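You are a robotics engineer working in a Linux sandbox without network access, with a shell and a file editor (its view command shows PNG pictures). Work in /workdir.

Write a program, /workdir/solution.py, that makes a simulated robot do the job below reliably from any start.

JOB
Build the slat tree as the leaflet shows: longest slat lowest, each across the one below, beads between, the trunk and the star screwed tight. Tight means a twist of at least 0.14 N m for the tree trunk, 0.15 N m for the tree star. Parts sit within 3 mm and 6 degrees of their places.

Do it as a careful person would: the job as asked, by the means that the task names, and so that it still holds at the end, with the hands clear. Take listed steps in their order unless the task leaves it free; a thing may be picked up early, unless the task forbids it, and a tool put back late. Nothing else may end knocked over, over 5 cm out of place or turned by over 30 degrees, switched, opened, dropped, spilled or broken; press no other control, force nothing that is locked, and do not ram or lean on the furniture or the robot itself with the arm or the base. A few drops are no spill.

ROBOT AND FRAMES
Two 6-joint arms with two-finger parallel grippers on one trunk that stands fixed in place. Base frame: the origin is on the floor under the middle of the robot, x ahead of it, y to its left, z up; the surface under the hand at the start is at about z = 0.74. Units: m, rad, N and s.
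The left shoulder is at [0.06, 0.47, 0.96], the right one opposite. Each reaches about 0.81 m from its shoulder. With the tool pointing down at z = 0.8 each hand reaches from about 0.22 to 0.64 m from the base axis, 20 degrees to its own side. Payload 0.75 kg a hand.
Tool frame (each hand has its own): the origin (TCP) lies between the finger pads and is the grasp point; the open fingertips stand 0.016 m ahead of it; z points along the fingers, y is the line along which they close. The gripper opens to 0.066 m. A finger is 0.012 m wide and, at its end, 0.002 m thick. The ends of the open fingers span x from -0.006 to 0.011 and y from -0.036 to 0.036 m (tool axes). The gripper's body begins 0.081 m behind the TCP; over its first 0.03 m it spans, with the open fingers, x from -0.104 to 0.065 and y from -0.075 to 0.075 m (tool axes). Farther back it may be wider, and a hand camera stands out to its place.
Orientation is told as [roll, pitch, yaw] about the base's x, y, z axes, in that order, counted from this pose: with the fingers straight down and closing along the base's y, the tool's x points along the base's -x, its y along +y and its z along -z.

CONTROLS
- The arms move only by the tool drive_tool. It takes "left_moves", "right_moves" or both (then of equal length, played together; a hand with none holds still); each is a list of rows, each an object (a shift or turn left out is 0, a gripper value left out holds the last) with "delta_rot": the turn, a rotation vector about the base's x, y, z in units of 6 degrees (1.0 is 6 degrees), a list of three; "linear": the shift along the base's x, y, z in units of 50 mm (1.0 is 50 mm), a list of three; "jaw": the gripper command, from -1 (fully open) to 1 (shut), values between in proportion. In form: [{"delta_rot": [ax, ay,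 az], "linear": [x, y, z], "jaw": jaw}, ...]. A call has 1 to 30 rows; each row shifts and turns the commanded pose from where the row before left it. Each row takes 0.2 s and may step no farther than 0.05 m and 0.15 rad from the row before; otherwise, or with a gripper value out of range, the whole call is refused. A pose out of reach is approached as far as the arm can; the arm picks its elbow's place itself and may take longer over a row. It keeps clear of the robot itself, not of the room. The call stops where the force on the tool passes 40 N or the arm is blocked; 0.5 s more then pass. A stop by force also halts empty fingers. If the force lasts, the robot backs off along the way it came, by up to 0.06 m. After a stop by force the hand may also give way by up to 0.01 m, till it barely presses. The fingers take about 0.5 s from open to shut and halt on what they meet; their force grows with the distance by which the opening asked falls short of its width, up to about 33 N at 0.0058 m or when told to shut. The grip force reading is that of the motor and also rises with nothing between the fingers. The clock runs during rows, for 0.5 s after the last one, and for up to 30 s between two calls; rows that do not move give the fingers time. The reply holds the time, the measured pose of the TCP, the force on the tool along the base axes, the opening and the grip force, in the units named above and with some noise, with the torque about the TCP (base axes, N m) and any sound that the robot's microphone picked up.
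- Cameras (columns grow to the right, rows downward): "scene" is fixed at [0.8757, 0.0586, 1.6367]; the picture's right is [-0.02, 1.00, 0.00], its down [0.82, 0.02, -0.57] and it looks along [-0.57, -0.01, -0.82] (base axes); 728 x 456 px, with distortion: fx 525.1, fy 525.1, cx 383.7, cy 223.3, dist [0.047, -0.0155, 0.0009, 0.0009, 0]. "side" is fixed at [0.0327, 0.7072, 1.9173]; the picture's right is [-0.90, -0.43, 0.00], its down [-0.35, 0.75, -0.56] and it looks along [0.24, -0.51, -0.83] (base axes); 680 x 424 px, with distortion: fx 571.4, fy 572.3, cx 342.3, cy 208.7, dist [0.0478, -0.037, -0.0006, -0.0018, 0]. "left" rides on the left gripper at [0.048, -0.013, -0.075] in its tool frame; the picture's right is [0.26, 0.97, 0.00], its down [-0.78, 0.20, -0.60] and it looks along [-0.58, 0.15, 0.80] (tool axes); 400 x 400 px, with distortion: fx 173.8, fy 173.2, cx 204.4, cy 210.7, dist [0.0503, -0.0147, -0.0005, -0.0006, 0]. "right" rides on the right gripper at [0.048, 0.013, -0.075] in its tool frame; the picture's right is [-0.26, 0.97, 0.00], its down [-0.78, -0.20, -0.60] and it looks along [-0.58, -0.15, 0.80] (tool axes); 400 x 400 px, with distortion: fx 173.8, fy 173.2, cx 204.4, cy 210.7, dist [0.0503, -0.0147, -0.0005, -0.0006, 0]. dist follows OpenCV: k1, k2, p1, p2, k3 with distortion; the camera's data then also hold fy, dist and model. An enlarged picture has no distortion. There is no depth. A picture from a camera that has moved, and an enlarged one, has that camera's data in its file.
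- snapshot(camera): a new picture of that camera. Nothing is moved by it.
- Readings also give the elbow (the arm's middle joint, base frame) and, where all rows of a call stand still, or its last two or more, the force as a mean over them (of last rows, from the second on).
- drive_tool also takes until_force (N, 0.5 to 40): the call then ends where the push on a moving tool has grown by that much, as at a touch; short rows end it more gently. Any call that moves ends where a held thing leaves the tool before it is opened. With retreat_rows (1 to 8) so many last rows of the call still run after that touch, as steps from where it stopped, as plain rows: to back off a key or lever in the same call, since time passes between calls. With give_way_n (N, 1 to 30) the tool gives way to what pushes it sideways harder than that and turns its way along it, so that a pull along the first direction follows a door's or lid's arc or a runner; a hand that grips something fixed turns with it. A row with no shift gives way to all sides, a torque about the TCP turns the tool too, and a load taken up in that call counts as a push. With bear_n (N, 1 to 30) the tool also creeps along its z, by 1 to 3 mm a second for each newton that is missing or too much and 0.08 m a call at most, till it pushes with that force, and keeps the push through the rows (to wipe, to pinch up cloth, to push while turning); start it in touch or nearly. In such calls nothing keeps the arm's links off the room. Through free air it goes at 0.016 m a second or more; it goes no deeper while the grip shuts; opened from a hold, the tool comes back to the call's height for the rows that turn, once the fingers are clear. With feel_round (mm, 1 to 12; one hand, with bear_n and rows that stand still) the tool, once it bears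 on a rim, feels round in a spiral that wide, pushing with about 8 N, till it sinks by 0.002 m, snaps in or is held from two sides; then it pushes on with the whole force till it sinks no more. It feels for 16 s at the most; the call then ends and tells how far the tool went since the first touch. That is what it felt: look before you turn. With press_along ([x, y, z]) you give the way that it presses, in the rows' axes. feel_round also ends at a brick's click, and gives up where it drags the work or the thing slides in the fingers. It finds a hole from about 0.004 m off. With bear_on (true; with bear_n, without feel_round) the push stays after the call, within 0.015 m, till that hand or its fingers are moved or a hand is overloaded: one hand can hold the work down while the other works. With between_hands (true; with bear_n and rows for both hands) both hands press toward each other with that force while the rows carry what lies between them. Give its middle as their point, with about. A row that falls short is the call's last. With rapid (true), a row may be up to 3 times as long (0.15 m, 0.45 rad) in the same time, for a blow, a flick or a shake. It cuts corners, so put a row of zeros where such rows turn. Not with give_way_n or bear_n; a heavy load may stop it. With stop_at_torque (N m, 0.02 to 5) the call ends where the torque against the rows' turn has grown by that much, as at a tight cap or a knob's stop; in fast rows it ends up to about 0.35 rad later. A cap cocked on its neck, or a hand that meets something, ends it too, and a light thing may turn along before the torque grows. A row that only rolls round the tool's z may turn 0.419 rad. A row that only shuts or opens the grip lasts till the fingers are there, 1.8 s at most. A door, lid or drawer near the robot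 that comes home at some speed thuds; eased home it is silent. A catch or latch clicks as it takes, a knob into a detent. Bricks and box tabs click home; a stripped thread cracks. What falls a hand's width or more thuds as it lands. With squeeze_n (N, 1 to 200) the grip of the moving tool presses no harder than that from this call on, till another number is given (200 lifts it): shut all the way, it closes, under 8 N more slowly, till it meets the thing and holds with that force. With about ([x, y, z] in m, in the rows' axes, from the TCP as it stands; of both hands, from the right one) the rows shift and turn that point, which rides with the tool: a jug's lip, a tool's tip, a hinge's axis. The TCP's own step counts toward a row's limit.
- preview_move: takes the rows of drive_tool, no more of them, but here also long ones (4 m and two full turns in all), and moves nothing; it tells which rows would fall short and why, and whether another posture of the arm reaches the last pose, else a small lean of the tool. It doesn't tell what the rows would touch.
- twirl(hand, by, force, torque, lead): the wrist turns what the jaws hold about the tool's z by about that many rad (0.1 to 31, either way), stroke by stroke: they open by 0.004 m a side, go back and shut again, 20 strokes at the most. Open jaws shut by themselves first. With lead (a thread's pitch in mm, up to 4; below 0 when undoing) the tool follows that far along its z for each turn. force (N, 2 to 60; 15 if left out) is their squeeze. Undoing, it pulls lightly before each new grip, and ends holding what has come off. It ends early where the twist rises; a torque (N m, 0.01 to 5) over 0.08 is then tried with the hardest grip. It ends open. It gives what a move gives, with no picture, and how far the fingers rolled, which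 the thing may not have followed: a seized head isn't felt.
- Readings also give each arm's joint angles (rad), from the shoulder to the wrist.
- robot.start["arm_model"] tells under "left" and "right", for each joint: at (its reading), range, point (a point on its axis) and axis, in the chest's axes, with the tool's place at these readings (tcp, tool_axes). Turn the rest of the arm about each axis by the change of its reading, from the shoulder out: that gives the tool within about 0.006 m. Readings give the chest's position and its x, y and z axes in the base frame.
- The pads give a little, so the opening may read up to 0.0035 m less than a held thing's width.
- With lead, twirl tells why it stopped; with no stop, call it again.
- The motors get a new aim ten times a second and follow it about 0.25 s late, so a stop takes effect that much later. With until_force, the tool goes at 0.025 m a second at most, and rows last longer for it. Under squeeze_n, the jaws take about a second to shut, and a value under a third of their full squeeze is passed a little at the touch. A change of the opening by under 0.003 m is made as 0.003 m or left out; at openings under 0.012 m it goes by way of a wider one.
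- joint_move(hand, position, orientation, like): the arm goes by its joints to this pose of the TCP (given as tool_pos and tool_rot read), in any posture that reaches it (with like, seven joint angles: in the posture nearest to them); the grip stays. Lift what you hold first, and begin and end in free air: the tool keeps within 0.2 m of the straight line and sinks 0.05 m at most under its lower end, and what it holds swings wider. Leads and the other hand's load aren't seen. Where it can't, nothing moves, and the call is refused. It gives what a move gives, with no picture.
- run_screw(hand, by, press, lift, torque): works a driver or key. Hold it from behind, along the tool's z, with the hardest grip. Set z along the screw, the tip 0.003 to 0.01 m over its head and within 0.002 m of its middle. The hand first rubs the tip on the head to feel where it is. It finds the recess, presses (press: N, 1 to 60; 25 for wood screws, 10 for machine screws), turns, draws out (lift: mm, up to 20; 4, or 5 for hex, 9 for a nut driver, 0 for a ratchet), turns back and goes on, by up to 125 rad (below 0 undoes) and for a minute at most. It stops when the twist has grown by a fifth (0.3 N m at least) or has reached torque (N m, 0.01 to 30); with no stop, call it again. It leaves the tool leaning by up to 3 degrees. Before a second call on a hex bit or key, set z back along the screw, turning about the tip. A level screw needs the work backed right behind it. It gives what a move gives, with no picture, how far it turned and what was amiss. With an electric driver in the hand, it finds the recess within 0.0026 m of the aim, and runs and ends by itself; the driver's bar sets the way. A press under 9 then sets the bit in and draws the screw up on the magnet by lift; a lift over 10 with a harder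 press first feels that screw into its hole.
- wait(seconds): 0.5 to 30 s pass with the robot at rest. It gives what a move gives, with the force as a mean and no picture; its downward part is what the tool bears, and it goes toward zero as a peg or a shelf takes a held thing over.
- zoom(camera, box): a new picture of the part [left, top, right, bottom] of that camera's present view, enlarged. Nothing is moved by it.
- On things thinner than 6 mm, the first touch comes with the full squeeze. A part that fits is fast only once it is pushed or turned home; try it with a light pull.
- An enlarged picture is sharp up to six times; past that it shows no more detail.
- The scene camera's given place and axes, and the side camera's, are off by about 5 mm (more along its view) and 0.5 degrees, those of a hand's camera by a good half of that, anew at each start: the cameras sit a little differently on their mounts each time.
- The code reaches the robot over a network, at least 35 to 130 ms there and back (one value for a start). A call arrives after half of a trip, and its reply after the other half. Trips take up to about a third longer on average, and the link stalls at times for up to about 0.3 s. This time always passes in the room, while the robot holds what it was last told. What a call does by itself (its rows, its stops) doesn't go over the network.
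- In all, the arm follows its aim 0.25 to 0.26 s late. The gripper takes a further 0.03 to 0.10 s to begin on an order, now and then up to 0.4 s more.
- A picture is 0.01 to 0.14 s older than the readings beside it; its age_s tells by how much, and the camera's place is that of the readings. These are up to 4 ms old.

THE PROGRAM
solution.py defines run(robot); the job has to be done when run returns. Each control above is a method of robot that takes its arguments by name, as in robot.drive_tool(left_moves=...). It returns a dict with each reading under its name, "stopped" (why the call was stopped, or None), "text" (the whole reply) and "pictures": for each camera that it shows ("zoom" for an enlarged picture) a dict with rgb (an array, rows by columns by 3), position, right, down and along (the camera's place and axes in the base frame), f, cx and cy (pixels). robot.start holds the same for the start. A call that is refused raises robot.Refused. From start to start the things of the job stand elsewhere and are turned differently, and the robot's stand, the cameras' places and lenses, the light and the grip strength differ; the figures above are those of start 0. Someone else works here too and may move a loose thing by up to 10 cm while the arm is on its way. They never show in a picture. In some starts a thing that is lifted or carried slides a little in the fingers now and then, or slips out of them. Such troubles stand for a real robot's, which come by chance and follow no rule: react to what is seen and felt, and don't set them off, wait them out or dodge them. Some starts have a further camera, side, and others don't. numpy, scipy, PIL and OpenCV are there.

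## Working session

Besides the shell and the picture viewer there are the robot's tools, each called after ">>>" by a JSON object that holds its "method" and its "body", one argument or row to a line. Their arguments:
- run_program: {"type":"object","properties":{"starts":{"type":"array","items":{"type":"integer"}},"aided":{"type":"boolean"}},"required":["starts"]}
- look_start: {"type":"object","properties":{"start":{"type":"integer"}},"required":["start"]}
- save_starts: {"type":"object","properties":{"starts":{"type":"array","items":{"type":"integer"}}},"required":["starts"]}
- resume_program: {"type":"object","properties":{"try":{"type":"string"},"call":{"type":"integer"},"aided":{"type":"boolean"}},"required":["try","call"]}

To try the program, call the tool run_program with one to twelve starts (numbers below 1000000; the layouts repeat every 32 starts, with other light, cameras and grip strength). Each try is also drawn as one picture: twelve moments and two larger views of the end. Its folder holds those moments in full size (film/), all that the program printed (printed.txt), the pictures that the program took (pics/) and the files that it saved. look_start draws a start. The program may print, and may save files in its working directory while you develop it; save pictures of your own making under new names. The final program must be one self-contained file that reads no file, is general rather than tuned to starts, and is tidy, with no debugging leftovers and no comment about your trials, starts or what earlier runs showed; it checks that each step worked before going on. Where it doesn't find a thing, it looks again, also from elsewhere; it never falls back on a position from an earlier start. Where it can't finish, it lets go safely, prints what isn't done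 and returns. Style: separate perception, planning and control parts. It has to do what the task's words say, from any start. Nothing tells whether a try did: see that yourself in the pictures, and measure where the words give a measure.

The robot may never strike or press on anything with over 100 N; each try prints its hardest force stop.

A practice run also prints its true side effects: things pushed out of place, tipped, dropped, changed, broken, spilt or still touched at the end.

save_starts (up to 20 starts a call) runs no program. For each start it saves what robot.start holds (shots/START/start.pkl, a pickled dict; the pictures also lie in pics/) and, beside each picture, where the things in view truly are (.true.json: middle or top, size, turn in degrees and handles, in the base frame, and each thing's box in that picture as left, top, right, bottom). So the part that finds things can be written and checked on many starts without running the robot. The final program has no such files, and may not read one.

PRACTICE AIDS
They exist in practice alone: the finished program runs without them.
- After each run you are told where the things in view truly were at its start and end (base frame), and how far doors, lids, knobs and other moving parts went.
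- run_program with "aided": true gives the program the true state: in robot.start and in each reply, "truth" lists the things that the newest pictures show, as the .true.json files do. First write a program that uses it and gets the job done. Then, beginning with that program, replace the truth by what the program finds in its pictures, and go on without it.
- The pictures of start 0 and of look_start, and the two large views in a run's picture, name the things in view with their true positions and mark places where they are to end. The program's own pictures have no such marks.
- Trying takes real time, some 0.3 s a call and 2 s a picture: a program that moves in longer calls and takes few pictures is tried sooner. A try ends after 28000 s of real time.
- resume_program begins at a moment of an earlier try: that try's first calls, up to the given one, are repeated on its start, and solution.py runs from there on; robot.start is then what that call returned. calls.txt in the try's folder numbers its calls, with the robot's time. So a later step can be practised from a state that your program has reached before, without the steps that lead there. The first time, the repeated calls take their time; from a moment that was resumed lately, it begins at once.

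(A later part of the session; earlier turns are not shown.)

```bash
cd /workdir; cat src/50_control* src/54_skills*
```

```text
# ======================================================================================
# Control, 1: one arm
# ======================================================================================


class Setback(Exception):
    """Something didn't go as planned. The job looks again and repeats the step."""


def line(start, end, step):
    """Poses on the straight way between two, without the first, at most a step apart."""
    shift, rotation = end[:3, 3] - start[:3, 3], turn_vector(end[:3, :3] @ start[:3, :3].T)
    count = int(max(1, np.ceil(norm(shift) / step), np.ceil(norm(rotation) / (4 * step))))
    return [frame(start[:3, 3] + k / count * shift, turn(k / count * rotation) @ start[:3, :3]) for k in range(1, count + 1)]


def row(start, end):
    return {'linear': ((end[:3, 3] - start[:3, 3]) / (50 * MM)).tolist(),
            'delta_rot': (turn_vector(end[:3, :3] @ start[:3, :3].T) / (6 * DEG)).tolist()}


STILL = {'linear': [0.0, 0.0, 0.0]}


class Hand(HandModel):
    """Moves one arm. A joint that turns back is first led across the dead band of its friction."""

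    SAG = np.array([0, -15, -10, 0, 4, 0]) / 1000
    DRAG = np.array([2.2, 12, 9, 3.5, 5, 2]) / 1000

    def __init__(self, robot, world, name):
        super().__init__(world, name, robot.start)
        self.robot, self.sense = robot, np.zeros(6)
        self.aim = POINTING_DOWN        # the commanded axes
        self.lag = np.zeros(3)          # how far the command lies beyond what the tool presses on
        self.way_out, self.opening = [], FULL_GAP
        self.twist = 0.0

    def drive(self, rows, **options):
        """Plays rows, and tells whether they ended at a twist that was asked for."""
        for first in range(0, len(rows), 30):
            part = rows[first:first + 30]
            reply = self.robot.drive_tool(**{self.name + '_moves': part}, **options)
            for hand in self.world.hands:
                hand.take_reply(reply)
            self.twist = float(reply[self.name + '_ft_torque'][2])
            for step in part:
                self.aim = turn(6 * DEG * np.array(step.get('delta_rot', (0, 0, 0)))) @ self.aim
            for hand in self.world.hands if reply['stopped'] else ():       # a stop drops both hands' commands
                hand.sense, hand.aim, hand.lag = np.zeros(6), hand.reading[:3, :3], np.zeros(3)
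            for hand in self.world.hands:
                load = hand.load()
                if load and hand.gap < 0.4 * HOLDS[load.kind][1]:
                    self.world.forget(load)
                    raise Setback(f'the {load.kind} slipped out of the {hand.name} hand')
            if reply['stopped'] and 'stop_at_torque' in options and 'torque' in reply['stopped']:
                return True
            if reply['stopped']:
                raise Setback(f'the {self.name} hand was stopped: {reply["stopped"]}')
        return False

    def command(self, q=None):
        """The pose that has to be commanded for the joints to rest at some readings, or where they are."""
        return self.chain.pose((self.arm.read if q is None else q) + self.SAG + self.DRAG * self.sense)

    def follow(self, path):
        """Takes the joints through a list of readings."""
        rows, last, command = [], self.arm.read, self.command()
        for q in path:
            self.sense, last = np.clip(self.sense + (q - last) / 0.0005, -1, 1), q
            for pose in line(command, self.command(q), 0.036):
                rows.append(row(command, pose))
                command = pose
        self.drive(rows + [STILL] * 2)

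    def slide(self, *poses, step=10 * MM):
        ends = (self.pose(),) + poses
        self.follow([self.joints_for(pose) for a, b in zip(ends, poses) for pose in line(a, b, step)])

    def swing(self, stops):
        path = []
        for a, b in zip([self.arm.read] + stops, stops):
            count = int(np.ceil(np.abs((b - a) / [0.08, 0.08, 0.08, 0.12, 0.12, 0.12]).max())) + 2
            path += [a + (b - a) * (1 - np.cos(k / count * np.pi)) / 2 for k in range(1, count + 1)]
        self.follow(path)

    def nudge(self, shift, step=2.5 * MM):
        """A short straight shift. Only the waist is led, since the other joints keep their sense."""
        across = level(self.arm.read[0] + np.pi / 2)
        sideways, lead = shift @ across, np.zeros(3)
        if abs(sideways) < 0.3 * MM:
            shift = shift - sideways * across
        else:
            lead = (np.sign(sideways) - self.sense[0]) * self.DRAG[0] * self.distance(self.tool.place()) * across
            self.sense[0] = np.sign(sideways)
        count, before = int(np.ceil(norm(shift) / step + 1e-6)), self.arm.read
        self.drive([row(np.eye(4), frame(shift / count + (k == 0) * lead)) for k in range(count)] + [STILL] * 2)
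        moved = self.arm.read - before
        self.sense[1:] = np.where(np.abs(moved) > 0.004, np.sign(moved), self.sense)[1:]

    def miss(self, pose, point):
        """How far a point that rides with the tool is from where a pose of the tool would have it."""
        return carry(pose, point) - carry(self.pose(), point)

    def sink(self, pose, point=(0, 0, PAD)):
        """Nudges down to a pose, again where friction holds the arm short of its height."""
        for _ in range(3):
            self.nudge(self.miss(pose, point))
            if self.miss(pose, point)[2] > -1.5 * MM:
                break

    def press(self, shift):
        """Moves the command on against what the tool may touch; the soft joints make that a push."""
        before = self.tool.place()
        self.lag = self.lag + shift
        self.nudge(shift)
        self.lag = self.lag - (self.tool.place() - before)

    def bear(self, depth, slope=0.0):
        """Presses down, and by the slope forward, with the command about so far below the tool."""
        way = slope * unit(self.pose()[:3, 2] * (1, 1, 0)) - UP
        for _ in range(3):
            if abs(depth + self.lag[2]) > 3 * MM:
                self.press(min(depth + self.lag[2], 12 * MM) * way)

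    def ease(self):
        lag, self.lag = self.lag, np.zeros(3)
        if norm(lag) > 2 * MM:
            self.nudge(-lag, 5 * MM)

    def grip(self, gap):
        self.drive([{'jaw': float(np.clip(1 - 2 * gap / FULL_GAP, -1, 1))}])

    def holds(self, width):
        """Shuts the fingers and tells whether they met something of that width."""
        self.grip(0)
        return max(width - 5 * MM, 0.4 * width) < self.gap < width + 2.5 * MM

    def roll(self, angle, step=0.4, **options):
        """Turns the last joint alone; positive is clockwise as the hand sees it."""
        if norm(turn_vector(self.aim @ self.reading[:3, :3].T)) > 5 * DEG:
            self.aim = self.command()[:3, :3]
        count, before = int(np.ceil(abs(angle) / step)), self.arm.read[5]
        stopped = self.drive([{'delta_rot': (self.aim[:, 2] * angle / count / (6 * DEG)).tolist()}] * count + [STILL], **options)
        self.way_out = [pose @ frame(axes=turn_z(self.arm.read[5] - before)) for pose in self.way_out]
        return stopped

    def leave(self):
        """Lets go of all but a load, and backs out into free air by the way noted on coming in."""
        self.ease()
        if self.way_out:
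            if not self.load() and self.gap < self.opening - 3 * MM:
                self.grip(self.opening)
            way, self.way_out = self.way_out, []
            self.slide(*way)


# ======================================================================================
# Control, 2: skills, each guided and checked by the cameras
# ======================================================================================

IN_HAND = np.r_[np.array([1.0, 0.5, 1.0]) * MM, np.array([0.7, 2.0, 0.7]) * DEG]
HOLDING_DOWN = 24 * MM, -0.3
TIGHT = 0.25        # N m as read, which leaves room for the wrist's friction


class Skills:
    def __init__(self, scene, planner):
        self.scene, self.world, self.planner = scene, scene.world, planner

    def travel(self, hand, pose):
        hand.leave()
        goal = hand.joints_for(pose)
        if np.abs(goal - hand.arm.read).max() > 0.03:
            routes = (Router(self.scene, hand, goal, room).route() for room in (TRAVEL_ROOM, 12 * MM, 7 * MM))
            stops = next(filter(None, routes), None)
            if stops is None:
                raise Setback(f'the {hand.name} hand has no free way')
            hand.swing(stops)

    def make_way(self, body, poses, point):
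        """Sends the idle hand out of the way of a body's poses, to where it sees the point."""
        hand, other = body.hand, body.hand.other()
        if not other.way_out and not other.load():
            hand.leave()
            rivals = np.vstack([body.balls(q) for q in [hand.arm.read] + [hand.joints_for(pose) for pose in poses]])
            self.travel(other, self.planner.standby(other, point, rivals))

    def sight(self, hand, thing, point, radius=30 * MM):
        """Makes sure that a thing is where it is thought to be, by the hand's own camera if that can see it."""
        view = self.scene.snapshot(hand.name)
        verdicts = [self.scene.measure(view, thing)[thing]]
        if radius or verdicts[0] < 1:
            verdicts.append(self.scene.measure(self.scene.close_up(hand.name, point(), radius or 50 * MM), thing)[thing])
        for name in [hand.other().name] + self.scene.fixed:
            if max(verdicts) < 1 and (min(verdicts) == 0 or thing.parent or len(self.world.family(thing)) > 1):
                verdicts.append(self.scene.watch([name], point(), max(radius, 0.6 * thing.length, 60 * MM), thing)[thing])
        if max(verdicts) < 1:
            thing.credit = 0
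            self.scene.take_stock(view)
            raise Setback(f'the {thing.kind} is not where it was')

    def approach(self, grasp):
        """Brings the open fingers round a thing."""
        hand, thing = grasp.hand, grasp.thing
        hand.leave()
        hand.grip(grasp.opening)
        self.travel(hand, grasp.pose(grasp.hover))
        self.sight(hand, thing, lambda: carry(grasp.pose(), (0, 0, PAD)), 30 * MM * (thing.kind in ('base', 'trunk') or thing.lying()))
        hand.way_out, hand.opening = [grasp.pose(grasp.hover)], grasp.opening
        hand.slide(grasp.pose(max(grasp.hover - 15 * MM, 20 * MM)), grasp.pose(20 * MM), step=6 * MM)
        self.sight(hand, thing, lambda: carry(grasp.pose(), (0, 0, PAD)), 0)
        for rise in (10 * MM, 4 * MM, 0):
            hand.sink(grasp.pose(rise))

    def pick(self, grasp):
        hand, thing = grasp.hand, grasp.thing
        self.approach(grasp)
        if not hand.holds(grasp.width):
            raise Setback(f'the fingers missed the {thing.kind}')
        error = hand.miss(grasp.pose(), (0, 0, PAD)) @ hand.pose()[:3, :3] * (1, 0, 1)
        self.world.reset(thing, shifted(grasp.grip, error), hand.tool, IN_HAND)
        lifts = [shifted(hand.pose(), rise * MM * UP) for rise in (45, 30, 18)]
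        space = Space(self.scene, Body.of(hand))
        hand.way_out = [next((pose for pose in lifts if space.gaps(hand.joints_for(pose)).min() > 12 * MM),
                             lifts[-1 if thing.kind == 'slat' else 0])]
        hand.leave()
        self.sight(hand, thing, thing.place, max(25 * MM, thing.length / 4, HOLDS[thing.kind][3] / 2))

    def carry_over(self, hand, target, aside=np.zeros(3)):
        """Brings a load over a target. Gives the tool's pose for each height, and the depth to be had."""
        load = hand.load()
        _, yaw, depth = self.planner.lowering(hand, load, load.local, target, hand.arm.read)
        if yaw is None:
            raise Setback(f'the {load.kind} cannot be brought down as it is held')

        def goal(rise):
            return target.pose(yaw, rise) @ inverse(load.local)

        pose = shifted(goal(HOVER), goal(0)[:3, :3] @ aside * (1, 1, 0))
        if Space(self.scene, Body.of(hand)).cost([goal(HOVER), pose]) == np.inf:
            pose = goal(HOVER)
        self.make_way(Body.of(hand), [pose, goal(0), goal(-depth)], target.point())
        self.travel(hand, pose)
        self.world.loosen(load, SLID / 6)
        hand.way_out, hand.opening = [goal(HOVER)], np.clip(hand.gap + 15 * MM, HOLDS[load.kind][0], FULL_GAP)
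        return goal, depth

    def set_down(self, hand, target):
        load = hand.load()
        goal, _ = self.carry_over(hand, target)
        self.scene.measure(self.scene.snapshot(hand.name))
        hand.slide(goal(18 * MM), step=6 * MM)
        if load.kind in ('trunk', 'star'):      # these topple unless they are truly upright
            self.scene.watch(self.scene.cameras, load.above(HOLDS[load.kind][3] / 2), 0.6 * HOLDS[load.kind][3])
            hand.slide(goal(12 * MM))
        for rise in (8 * MM, 2 * MM):
            hand.sink(goal(rise), load.local[:3, 3])
        hand.press(-(load.place()[2] - target.point()[2] + 3 * MM) * UP)
        self.world.reset(load, resting(load.place(), heading(load.pose())), None, spread(2, 3, 0.1, 0.05))
        hand.grip(hand.opening)
        hand.way_out = [shifted(hand.pose(), (HOLDS[load.kind][3] - HOLDS[load.kind][2] + HOVER) * UP)]
        hand.leave()
        self.sight(hand, load, load.place, 0)

    def line_up(self, hand, goal, target, base):
        """Comes down to just over a pin while all cameras compare it with the load's hole."""
        load, other = hand.load(), hand.other().name
        hand.slide(goal(HOVER), goal(20 * MM), step=6 * MM)
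        hand.sink(goal(13 * MM), load.local[:3, 3])
        whole = self.scene.watch([other] + self.scene.fixed, load.place(), max(0.55 * load.length, 30 * MM), base)
        near = self.scene.watch([hand.name], target.point() + 13 * MM * UP, 30 * MM, base)
        if max(whole[load], near[load]) < 1:
            self.sight(hand, load, load.place, 0)
        hand.sink(goal(8 * MM), load.local[:3, 3])
        self.scene.watch([other], target.point() + 8 * MM * UP, 30 * MM, base)
        hand.sink(goal(4 * MM), load.local[:3, 3])
        for rise in (3 * MM, 2 * MM):
            if norm(hand.miss(goal(0), load.local[:3, 3])[:2]) > 0.7 * MM:
                hand.nudge(hand.miss(goal(rise), load.local[:3, 3]))
        return norm(hand.miss(goal(0), load.local[:3, 3])[:2]) < 1.3 * MM

    def enter(self, hand, target, base, entry):
        """Presses a load gently on its pin, and tells whether it is seen to be over it by the entry."""
        load = hand.load()
        hand.press(-(4 * MM - target.sunk(load)) * UP)
        while target.sunk(load) < entry + 2 * MM and hand.lag[2] > -11 * MM:
            hand.press(-3 * MM * UP)
        self.world.loosen(load, SLID / 3)
        self.world.loosen(base, spread(0.5))
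        verdicts = self.scene.watch([hand.name, hand.other().name], target.point(), max(0.45 * load.length, 30 * MM), base)
        if verdicts[load] < 1:
            self.sight(hand, load, load.place, 0)
        return target.sunk(load) > entry and norm((load.place() - target.point())[:2]) < 4 * MM

    def thread(self, hand, target, pin, entry):
        """Lowers a load's hole over a pin, by the entry at least, and on as far as the hand has room."""
        load, base = hand.load(), pin.root()
        goal, depth = self.carry_over(hand, target, np.array([-15, 22 * hand.side, 0]) * MM)
        self.world.loosen(base, spread(0.5))
        self.sight(hand, pin, lambda: (target.point() + load.place()) / 2, 45 * MM)
        doubt = self.world.doubt(load, pin, target.point())
        for offset in np.array([0, 0, 2.5, -2.5]) * MM:
            target.offset = offset * doubt
            if self.line_up(hand, goal, target, base) and self.enter(hand, target, base, entry):
                break
            hand.ease()
        else:
            raise Setback(f'the {load.kind} does not go over its pin')
        while target.screwed and hand.lag[2] > -8 * MM and target.sunk(load) < 14 * MM:
            hand.press(-3 * MM * UP)
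        while target.sunk(load) < depth - 3 * MM:
            before = target.sunk(load)
            hand.press(hand.miss(goal(-min(depth - 1 * MM, before + 20 * MM)), load.local[:3, 3]))
            if target.sunk(load) < before + 3 * MM:
                break

    def hold_down(self, hand, base, yaw, lean):
        """Presses the base on the table so that it cannot turn."""
        self.make_way(Body(hand, PRESS_GAP), press_approach(base, yaw, lean), base.place())
        hand.leave()
        hand.grip(PRESS_GAP)
        self.travel(hand, press_approach(base, yaw, lean)[0])
        self.sight(hand, base, lambda: base.above(STUD_TOP))
        poses = press_approach(base, yaw, lean)
        hand.way_out, hand.opening = poses[1::-1], 0
        hand.slide(poses[1])
        for pose in poses[2:]:
            hand.sink(pose)
        hand.bear(*HOLDING_DOWN)
        self.world.loosen(base, spread(1))
        self.world.loosen(hand.tool, spread(1, 0.3, 1, 0.3))
        self.sight(hand, base, lambda: base.above(STUD_TOP))
        self.check_hold(hand, base)

    @staticmethod
    def check_hold(hand, base):
        tips = carry(hand.pose(), PRESSING_TIPS) - base.above(BASE_HEIGHT)
        if abs(tips[2]) > 6 * MM or not 18 * MM < norm(tips[:2]) < 42 * MM:
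            raise Setback('the fingertips are not on the base')

    def stroke(self, hand, part, end):
        """Turns a gripped part clockwise up to a reading of the wrist, and tells whether it came tight."""
        before, tight = hand.arm.read[5], False
        depth = 10 * MM if part.kind == 'star' else 0       # a push would squeeze the thin rod out of the pads
        for _ in range(4):
            if tight or hand.arm.read[5] > end - 0.15:
                break
            hand.bear(depth)
            if hand.roll(end - hand.arm.read[5], 0.11, stop_at_torque=0.2) or hand.twist > 0.13:
                hand.other().bear(*HOLDING_DOWN)
                hand.bear(depth)
                tight = any(hand.roll(0.04) or hand.twist >= TIGHT for _ in range(8))
        hand.ease()
        part.local = part.local @ frame(axes=turn_z(before - hand.arm.read[5]))
        return tight

    def regrip(self, grasp, base, period):
        """Opens, winds the wrist back and shuts on the same part again.

        The hand doesn't follow small shifts of the part: staying put draws it back, following would walk the base away.
        """
        hand, part = grasp.hand, grasp.thing
        hand.grip(grasp.opening)
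        self.world.loosen(base, spread(1.5, 3))
        self.world.loosen(part, spread(0.1, 3, 0.8, 0.3))
        self.scene.measure(self.scene.snapshot(hand.name), base)
        if hand.arm.read[5] - period > -3:
            hand.roll(-period)
        self.sight(hand, part, part.place, 0)
        miss = part.above(carry(grasp.local, (0, 0, PAD))[2]) - carry(hand.pose(), (0, 0, PAD))
        miss[:2] *= max(0.0, 1 - 2.5 * MM / (norm(miss[:2]) + 1e-9))
        if norm(miss[:2]) > 0.7 * MM or abs(miss[2]) > 3 * MM:
            hand.nudge(miss)
        if not hand.holds(grasp.width):
            raise Setback(f'the fingers missed the {part.kind}')

    def wrench(self, hand, base, yaw, lean, sweep):
        """One stroke on the trunk's collar, taken from the side. Gives the greatest twist."""
        hand.leave()
        hand.grip(42 * MM)
        self.travel(hand, collar_pose(base, yaw, lean, 0.07))
        self.sight(hand, base, lambda: base.above(BASE_HEIGHT + 20 * MM), 40 * MM)
        hand.way_out, hand.opening = [collar_pose(base, yaw, lean, 0.07)], 44 * MM
        hand.slide(collar_pose(base, yaw, lean, 0.022))
        hand.slide(collar_pose(base, yaw, lean), step=5 * MM)
        if not hand.holds(2 * COLLAR_RADIUS):
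            raise Setback("the fingers missed the trunk's collar")
        twists = []
        for k in range(1, int(round(sweep / (6 * DEG))) + 1):
            hand.drive([{'delta_rot': [0, 0, -0.25]}] * 4 + [STILL] * 2)
            hand.way_out = [collar_pose(base, yaw - k * 6 * DEG, lean, 0.07)]
            twists.append(hand.twist)
        hand.leave()
        self.world.loosen(base, spread(2))
        return float(np.mean(twists[-3:]))
```

```bash
cd /workdir; cat src/36_scene* src/34_hand*
```

```text
# ======================================================================================
# Perception, 3: finding the kit's parts
# ======================================================================================

SHAPES = {'bead': bead_shape, 'base': base_shape, 'trunk': trunk_shape, 'star': star_shape, 'holder': holder_shape}
ZONE = np.array([[0.13, -0.42], [0.80, 0.42]])      # the part of the room that is searched
ON_TABLE = spread(3, 5, 0.1, 0.05)
IN_POCKET = spread(1.5, 15, 0.3, 0.7)
ON_PIN = spread(0.3, 10, 1.5, 0.7)
ASTRAY = spread(3, 12, 1, 1)
SLID = np.r_[np.array([3, 0.3, 3]) * MM, np.array([0.5, 8.0, 0.5]) * DEG]       # between the pads, in tool axes
# A part that lies on its side, its underside facing along x.
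ON_SIDE = {'bead': frame((BEAD_HEIGHT / 2, 0, BEAD_RADIUS), turn_y(-90 * DEG)),
           'trunk': frame((93 * MM, 0, 15 * MM), turn_y(-94 * DEG)),
           'star': frame((33 * MM, 0, 11 * MM), turn_y(-95 * DEG) @ turn_z(90 * DEG))}


class Blob:
    """A patch of one colour, laid on a level: its middle, length, width and direction."""

    def __init__(self, view, contour, z):
        pixels = contour[:, 0].astype(float)
        middle, sides, angle = cv2.minAreaRect(view.on_level(pixels, z)[:, :2].astype(np.float32) / MM)
        self.middle = np.array(middle) * MM
        ray = np.r_[self.middle, z] - view.camera.place()
        self.pixel = norm(ray) / view.lens.focal[0]
        self.length, self.width = max(sides) * MM + self.pixel, min(sides) * MM + self.pixel
        self.yaw = angle * DEG + (np.pi / 2 if sides[1] > sides[0] else 0)
        self.smear = ray[:2] / max(-ray[2], 0.01)     # how far a unit of height is thrown along the level
        self.whole = view.lens.shows(pixels, 2).all()

    def smear_along(self, yaw):
        return abs(self.smear @ [np.cos(yaw), np.sin(yaw)])


def blobs(view, mask, z):
    contours = cv2.findContours(mask.astype(np.uint8), cv2.RETR_EXTERNAL, cv2.CHAIN_APPROX_SIMPLE)[0]
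    found = [Blob(view, contour, z) for contour in contours if len(contour) >= 3]
    return [blob for blob in found if blob.whole and norm(blob.smear) < 2
            and (blob.middle > ZONE[0]).all() and (blob.middle < ZONE[1]).all()]


def resting(place, yaw=0.0, rise=0.0):
    return frame((place[0], place[1], TABLE_Z + rise), turn_z(yaw))


def slat_guesses(view, free):
    for blob in blobs(view, (view.maps['green'] > 0.45) & free, TABLE_Z + SLAT_HEIGHT / 2):
        length = blob.length - 0.7 * SLAT_HEIGHT * blob.smear_along(blob.yaw)
        width = blob.width - SLAT_HEIGHT * blob.smear_along(blob.yaw + np.pi / 2)
        if abs(width - SLAT_WIDTH) < 9 * MM:
            yield [(resting(blob.middle, blob.yaw), ON_TABLE, size) for size in SLAT_LENGTHS
                   if abs(size - 4 * MM - length) < 8 * MM + 0.06 * size]


def bead_guesses(view, free):
    for blob in blobs(view, (view.maps['red'] > 0.5) & free, TABLE_Z + BEAD_HEIGHT / 2):
        if 12 * MM < blob.width < 27 * MM and 16 * MM < blob.length < (27 + 18 * norm(blob.smear)) * MM:
            yield [(resting(blob.middle), ON_TABLE, 0)] + [
                (resting(blob.middle - 3 * MM * blob.smear, yaw) @ ON_SIDE['bead'], spread(3, 15, 0.1), 0) for yaw in np.arange(6) * 30 * DEG]


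def base_guesses(view, free):
    """The stone has no colour of its own, so each brass speck is tried as its stud."""
    red, green, blue = np.moveaxis(np.log(view.smooth + 6), -1, 0)
    brass = np.where(red > green - 0.02, np.minimum(green - blue, 3 * (2 * green - red - blue) + 0.2), 0)
    for blob in blobs(view, (brass > 0.2) & free, TABLE_Z + (BASE_HEIGHT + STUD_TOP) / 2):
        if 3 * MM < blob.width < 13 * MM and blob.length < (14 + 15 * norm(blob.smear)) * MM:
            around = np.r_[blob.middle, TABLE_Z + BASE_HEIGHT] + rings([(35 * MM, 0)], 16)
            if view.paint('stone', view.pixels(around)).mean() > 0.5:
                yield [(resting(blob.middle), ON_TABLE, 0)]


def holder_guesses(view, free):
    """The trunk and the star cut the board's picture, so it is sought as a rectangle, not as a patch."""
    step = 4 * MM
    grid = np.stack(np.meshgrid(*[np.arange(*ends, step) for ends in ZONE.T], indexing='ij'), -1)
    pixels = view.pixels(np.dstack([grid, np.full(grid.shape[:2], TABLE_Z + 10 * MM)]))
    wood = view.paint('wood', pixels) * view.lens.shows(pixels) * sample(free.astype(np.float32), pixels)
    offsets, yaws = np.stack(np.meshgrid(*[np.arange(-26, 27) * step] * 2, indexing='ij'), -1), np.arange(0, np.pi, 6 * DEG)
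    scores = []
    for yaw in yaws:
        outside = (np.abs(offsets @ turn_z(yaw)[:2, :2]) - [75 * MM, 30 * MM]).max(-1)
        core, ring = outside < 0, (outside > 8 * MM) & (outside < 22 * MM)
        scores.append(cv2.filter2D(wood, -1, (core / core.sum() - 2 * ring / ring.sum()).astype(np.float32)))
    k, i, j = np.unravel_index(np.argmax(scores), np.shape(scores))
    if scores[k][i, j] > 0.25:
        yield [(resting(grid[i, j], yaws[k]), spread(5, 5, 0.1, 0.05), 0)]


def best_by_colour(view, pieces, pose, reach, span):
    """Shifts a pose within a reach and turns it within a span, till its solids lie best on their colours."""
    steps = np.arange(-reach, reach + 1 * MM, 4 * MM)
    places = pose[:3, 3] + np.stack(np.meshgrid(steps, steps, [0]), -1).reshape(-1, 3)
    yaws = np.arange(0, span, 5 * DEG)
    scores = np.zeros((len(yaws), len(places)))
    blur = 2.5 * MM * view.lens.focal[0] / norm(pose[:3, 3] - view.camera.place())
    for solid, solid_pose in pieces:
        corners = solid.coarse[np.linspace(0, len(solid.coarse) - 1, 8).astype(int)]
        points = carry(solid_pose, solid.middle + 0.7 * (corners - solid.middle)) - pose[:3, 3]
        paint = cv2.GaussianBlur(view.maps[solid.paint], (0, 0), blur)
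        for k, yaw in enumerate(yaws):
            scores[k] += sample(paint, view.pixels(places[:, None] + points @ turn_z(yaw).T)).sum(1)
    k, i = np.unravel_index(scores.argmax(), scores.shape)
    return frame(places[i], turn_z(yaws[k]) @ pose[:3, :3])


def stray_guesses(view, free, kind):
    """The star or the trunk out of its pocket, standing or lying where there is yellow."""
    solids = SHAPES[kind]()
    for attitude, height in ((np.eye(4), solids[-1].middle[2]), (ON_SIDE[kind], 7 * MM)):
        for blob in blobs(view, (view.maps['yellow'] > 0.4) & free, TABLE_Z + height):
            if (18 * MM < blob.width < 65 * MM and 35 * MM < blob.length < 0.12) if kind == 'star' else blob.length > 8 * blob.width > 0.02:
                middle = resting(blob.middle)
                best = best_by_colour(view, [(solid, middle @ attitude) for solid in solids], middle, 36 * MM, 2 * np.pi)
                yield [(best @ attitude, ASTRAY, 0)]


class Scene:
    """What is known of the room, and the means to learn more from the cameras."""

    def __init__(self, robot, world):
        self.robot, self.world, self.footprints, self.clutter = robot, world, {}, np.zeros((0, 4))
        self.cameras = {hand.name: hand.camera for hand in world.hands}
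        self.fixed = [name for name in robot.start['pictures'] if name not in self.cameras]
        for name in self.fixed:
            picture = robot.start['pictures'][name]
            self.cameras[name] = world.enter(Camera(name, world.allot(spread(5, 0.5, 8, 0.5)), given_pose(picture), None, picture))

    def marks(self):
        """Points of the table on which parts have lain; with too few, also a patch under the hands."""
        marks = list(self.footprints.values())
        return np.vstack(marks if len(marks) > 3 else marks + [[(0.35, -0.2), (0.35, 0.2), (0.42, 0)]])

    def all(self, kind):
        return [thing for thing in self.world.things if thing.kind == kind]

    def loose(self, kind, length=0.0):
        """The things of a kind that lie about, the best confirmed first."""
        return sorted((thing for thing in self.all(kind) if thing.length == length and thing.parent is None),
                      key=lambda thing: -thing.credit)

    def view(self, name, picture):
        for hand in self.world.hands:
            if hand.name == name:
                hand.take_reading(given_pose(picture) @ inverse(hand.camera.given))
        return View(self.cameras[name], picture)

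    def snapshot(self, name):
        return self.view(name, self.robot.snapshot(camera=name)['pictures'][name])

    def close_up(self, name, point, radius):
        """An enlarged view of a ball, or None where that camera doesn't face it."""
        camera = self.cameras[name]
        seen = carry(inverse(camera.pose()), point)
        middle = camera.lens.pixels(seen)
        if seen[2] < 0.03 or not camera.lens.shows(middle, 8):
            return None
        half = max(radius * camera.lens.focal[0] * norm(seen) / seen[2] ** 2, camera.lens.size.max() / 16)
        box = np.clip([middle - half, middle + half], 0, camera.lens.size).ravel()
        return self.view(name, self.robot.zoom(camera=name, box=box.tolist())['pictures']['zoom'])

    def study(self, view):
        """Fits what is known to a view and tells how well each thing showed."""
        for thing in self.world.things:
            self.world.loosen(thing, spread(0.05, 0.03))
        return self.world.update(view, self.world.things)

    def measure(self, view, *wanted):
        """Studies a view and gives the verdict on each thing with what rides on it.

        The camera's own hand's load, and wanted things with all that they are joined to, get slack if they are amiss.
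        """
        if view is None:
            return dict.fromkeys(self.world.things, 0)
        sightings, roots = self.study(view), [thing.root() for thing in wanted]
        for thing in self.world.things:
            family = self.world.family(thing)
            slacks = [SLID / 3, SLID, 3 * SLID] if thing.held() else [ON_PIN] if thing.mounted() else [spread(5, 5)]
            for slack in slacks if thing.root() in roots or (thing.held() and thing.parent is view.camera.parent) else []:
                before = [sightings[member] for member in family]
                if sightings[thing].amiss or verdict(before) < 0:
                    state = self.world.state()
                    self.world.loosen(thing, slack)
                    again = self.world.update(view, family)
                    if convincing(before, again.values()):
                        sightings.update(again)
                    else:
                        self.world.restore(state)
        return {thing: verdict(sightings[member] for member in self.world.family(thing)) for thing in self.world.things}

    def watch(self, names, point, radius, *wanted):
        """As measure, in enlarged views of the cameras whose way to a point isn't barred by an arm."""
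        around, verdicts = point + rings([(radius / 3, -radius / 3), (radius / 3, radius / 3)], 4), [dict.fromkeys(self.world.things, 0)]
        for name in names:
            if self.world.behind_arms(self.cameras[name], around).mean() <= 0.5:
                verdicts.append(self.measure(self.close_up(name, point, radius), *wanted))
        return {thing: max(one[thing] for one in verdicts) or min(one[thing] for one in verdicts) for thing in self.world.things}

    def relocate(self, view, thing, reach):
        """Seeks a thing, with all that rides on it, at any heading within some reach. Tells whether it is there."""
        family, state = self.world.family(thing), self.world.state()
        pieces = [(solid, member.pose()) for member in family for solid in member.solids if solid.paint != 'stone']
        self.world.reset(thing, best_by_colour(view, pieces, thing.local, reach, np.pi), None, ON_TABLE)
        found = verdict(self.world.update(view, family).values()) > 0
        if not found:
            self.world.restore(state)
        return found

    def take_stock(self, view):
        """Drops loose things that a view doesn't bear out, and adds those that it shows anew."""
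        sightings = self.study(view)
        for thing, sighting in sightings.items():
            if sighting.seen:
                thing.credit = min(thing.credit + 1, 3)
                thing.witnesses.add(view.camera)
                if len(thing.witnesses) > 1 and thing.parent is None:
                    self.footprints[thing] = thing.balls()[:, :2]
            elif sighting.missing:
                gone = sighting.share < 0.25 and view.camera in thing.witnesses
                thing.credit -= 2 if gone or len(thing.witnesses) < 2 else 0.5
            if thing.credit <= 0 and thing.parent is None and len(self.world.family(thing)) == 1:
                self.world.forget(thing)
        free = self.unexplained(view, [thing for thing, sighting in sightings.items() if not sighting.missing])
        for kind, guesses in (('holder', holder_guesses), ('base', base_guesses), ('slat', slat_guesses), ('bead', bead_guesses)):
            if kind in ('slat', 'bead') or not any(thing.credit > 1 for thing in self.all(kind)):
                for options in guesses(view, free):
                    self.adopt(view, kind, options, least=0.55 if kind == 'holder' else 0.7)
        for holder in self.loose('holder')[:1]:
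            for kind, seat in (('star', STAR_SEAT), ('trunk', TRUNK_SEAT)):
                pockets = [(holder.pose() @ frame((side * POCKET_OFFSET, 0, seat)), IN_POCKET, 0) for side in (-1, 1)]
                if not self.all(kind) and not self.adopt(view, kind, pockets, least=0.55) and holder.credit > 2:
                    any(self.adopt(view, kind, options) for options in stray_guesses(view, free, kind))

    def note_clutter(self, view):
        """Keeps, as balls on the table, whatever has a colour and is no part of the kit."""
        grid = np.stack(np.meshgrid(*[np.arange(*ends, 8 * MM) for ends in ZONE.T], [TABLE_Z + 8 * MM]), -1).reshape(-1, 3)
        pixels = view.pixels(grid)
        colours = sample(view.smooth, pixels)
        strange = sample(self.unexplained(view, self.world.things).astype(np.float32), pixels) > 0.9
        strange &= view.lens.shows(pixels) & (np.ptp(colours, axis=1) > 0.3 * colours.max(1) + 8)
        self.clutter = np.c_[grid[strange], np.full(strange.sum(), 8 * MM)]

    @staticmethod
    def unexplained(view, things):
        mask = np.ones(view.rgb.shape[:2], np.uint8)
        for thing in things:
            for solid in thing.solids:
                seen = carry(inverse(view.camera.pose()) @ thing.pose(), solid.coarse)
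                if seen[:, 2].min() > 0.02:
                    cv2.fillConvexPoly(mask, cv2.convexHull(view.lens.pixels(seen).round().astype(np.int32)), 0)
        return cv2.erode(mask, np.ones((5, 5), np.uint8)) > 0

    def add(self, view, kind, parent, pose, deviations, length):
        shape = slat_shape(length) if kind == 'slat' else SHAPES[kind]()
        thing = self.world.enter(Thing(kind, shape, self.world.allot(np.zeros(6)), pose, parent, length))
        if parent is None:
            self.world.sight(thing, view.camera)
        self.world.loosen(thing, deviations)
        return thing

    def adopt(self, view, kind, options, parent=None, least=0.7):
        """Tries guesses at one thing, each a pose, its spread and a length. Keeps and gives the best, if any fits."""
        best = None
        for pose, deviations, length in options:
            thing = self.add(view, kind, parent, pose, deviations, length)
            sighting, thing.local = self.world.trial(view, thing)
            share = sighting.share - 0.08 * thing.lying()
            if sighting.points >= 12 and share > least and (kind != 'slat' or thing.mounted() or sighting.ends == 2):
                best, least = (thing.local, deviations, length), share
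            self.world.forget(thing)
            if least > 0.92:
                break
        if best is None:
            return None
        thing = self.add(view, kind, parent, *best)
        thing.witnesses.add(view.camera)
        self.world.update(view, [thing])
        return thing

class HandModel:
    """What is known of one hand: the arm's errors, the tool, its camera and its fingers."""

    PLAY = spread(0.5, 0.15, 0.5, 0.15)     # what the arm's model leaves unexplained

    def __init__(self, world, name, start):
        chest = frame(start['chest position'], np.array(start['chest axes'], float).T)
        model = start['arm_model'][name]
        self.world, self.name, self.gap = world, name, FULL_GAP
        self.side = 1 if name == 'left' else -1
        self.chain = Chain(model, chest)
        self.arm = world.enter(ArmNode(world.allot(ArmNode.SPREAD), self.chain))
        self.tool = world.enter(Node(world.allot(self.PLAY), np.eye(4), self.arm))
        self.fingers = [Thing('finger', finger_shape(side), None, np.eye(4), self.tool) for side in (-1, 1)]
        self.reading = None
        self.take_reply(start)
        picture = start['pictures'][name]
        mount = inverse(self.reading) @ given_pose(picture)
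        self.camera = world.enter(Camera(name, world.allot(spread(2.5, 0.4, 3.5, 0.4)), mount, self.tool, picture))

    def take_reply(self, reply):
        axes = Rotation.from_euler('xyz', reply[self.name + '_tool_rot']).as_matrix() @ POINTING_DOWN
        self.take_reading(frame(reply[self.name + '_tool_pos'], axes))
        self.gap = reply[self.name + '_finger_gap']
        for side, finger in zip((-1, 1), self.fingers):
            finger.local = frame((0, side * self.gap / 2, 0))

    def take_reading(self, reading):
        """The farther the tool has gone, the less is left of what was learnt about its play."""
        if self.reading is not None:
            step = inverse(self.reading) @ reading
            way = max(0.0, norm(step[:3, 3]) + 0.15 * norm(turn_vector(step[:3, :3])) - 0.7 * MM)
            kept, columns = np.exp(-way / 0.12), self.tool.columns
            play = self.tool.local
            self.tool.local = frame(kept * play[:3, 3], turn(kept * turn_vector(play[:3, :3])))
            self.world.covariance[columns] *= kept
            self.world.covariance[:, columns] *= kept
            self.world.loosen(self.tool, self.PLAY * np.sqrt(1 - kept ** 2))
        self.reading, self.arm.read = reading, self.chain.joints(reading)

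    def body_balls(self, q):
        """Balls (x, y, z, radius) that fill the arm and the hand without its fingers."""
        elbow, wrist, _, _ = self.chain.links(q)
        share = np.linspace(0, 1, 7)[:, None]
        links = np.vstack([self.chain.shoulder + share * (elbow - self.chain.shoulder), elbow + share * (wrist - elbow)])
        return np.vstack([np.c_[links, np.full(len(links), 45 * MM)], carry_balls(self.arm.true_pose(q), PALM_BALLS)])

    def pose(self):
        return self.tool.pose()

    def joints_for(self, pose):
        return self.arm.joints_for(pose @ inverse(self.tool.local))

    def azimuth(self, point):
        return float(np.arctan2(point[1] - self.chain.shoulder[1], point[0] - self.chain.shoulder[0]))

    def distance(self, point):
        return norm((point - self.chain.shoulder)[:2])

    def load(self):
        return next((thing for thing in self.world.things if thing.parent is self.tool), None)

    def other(self):
        return next(hand for hand in self.world.hands if hand is not self)
```

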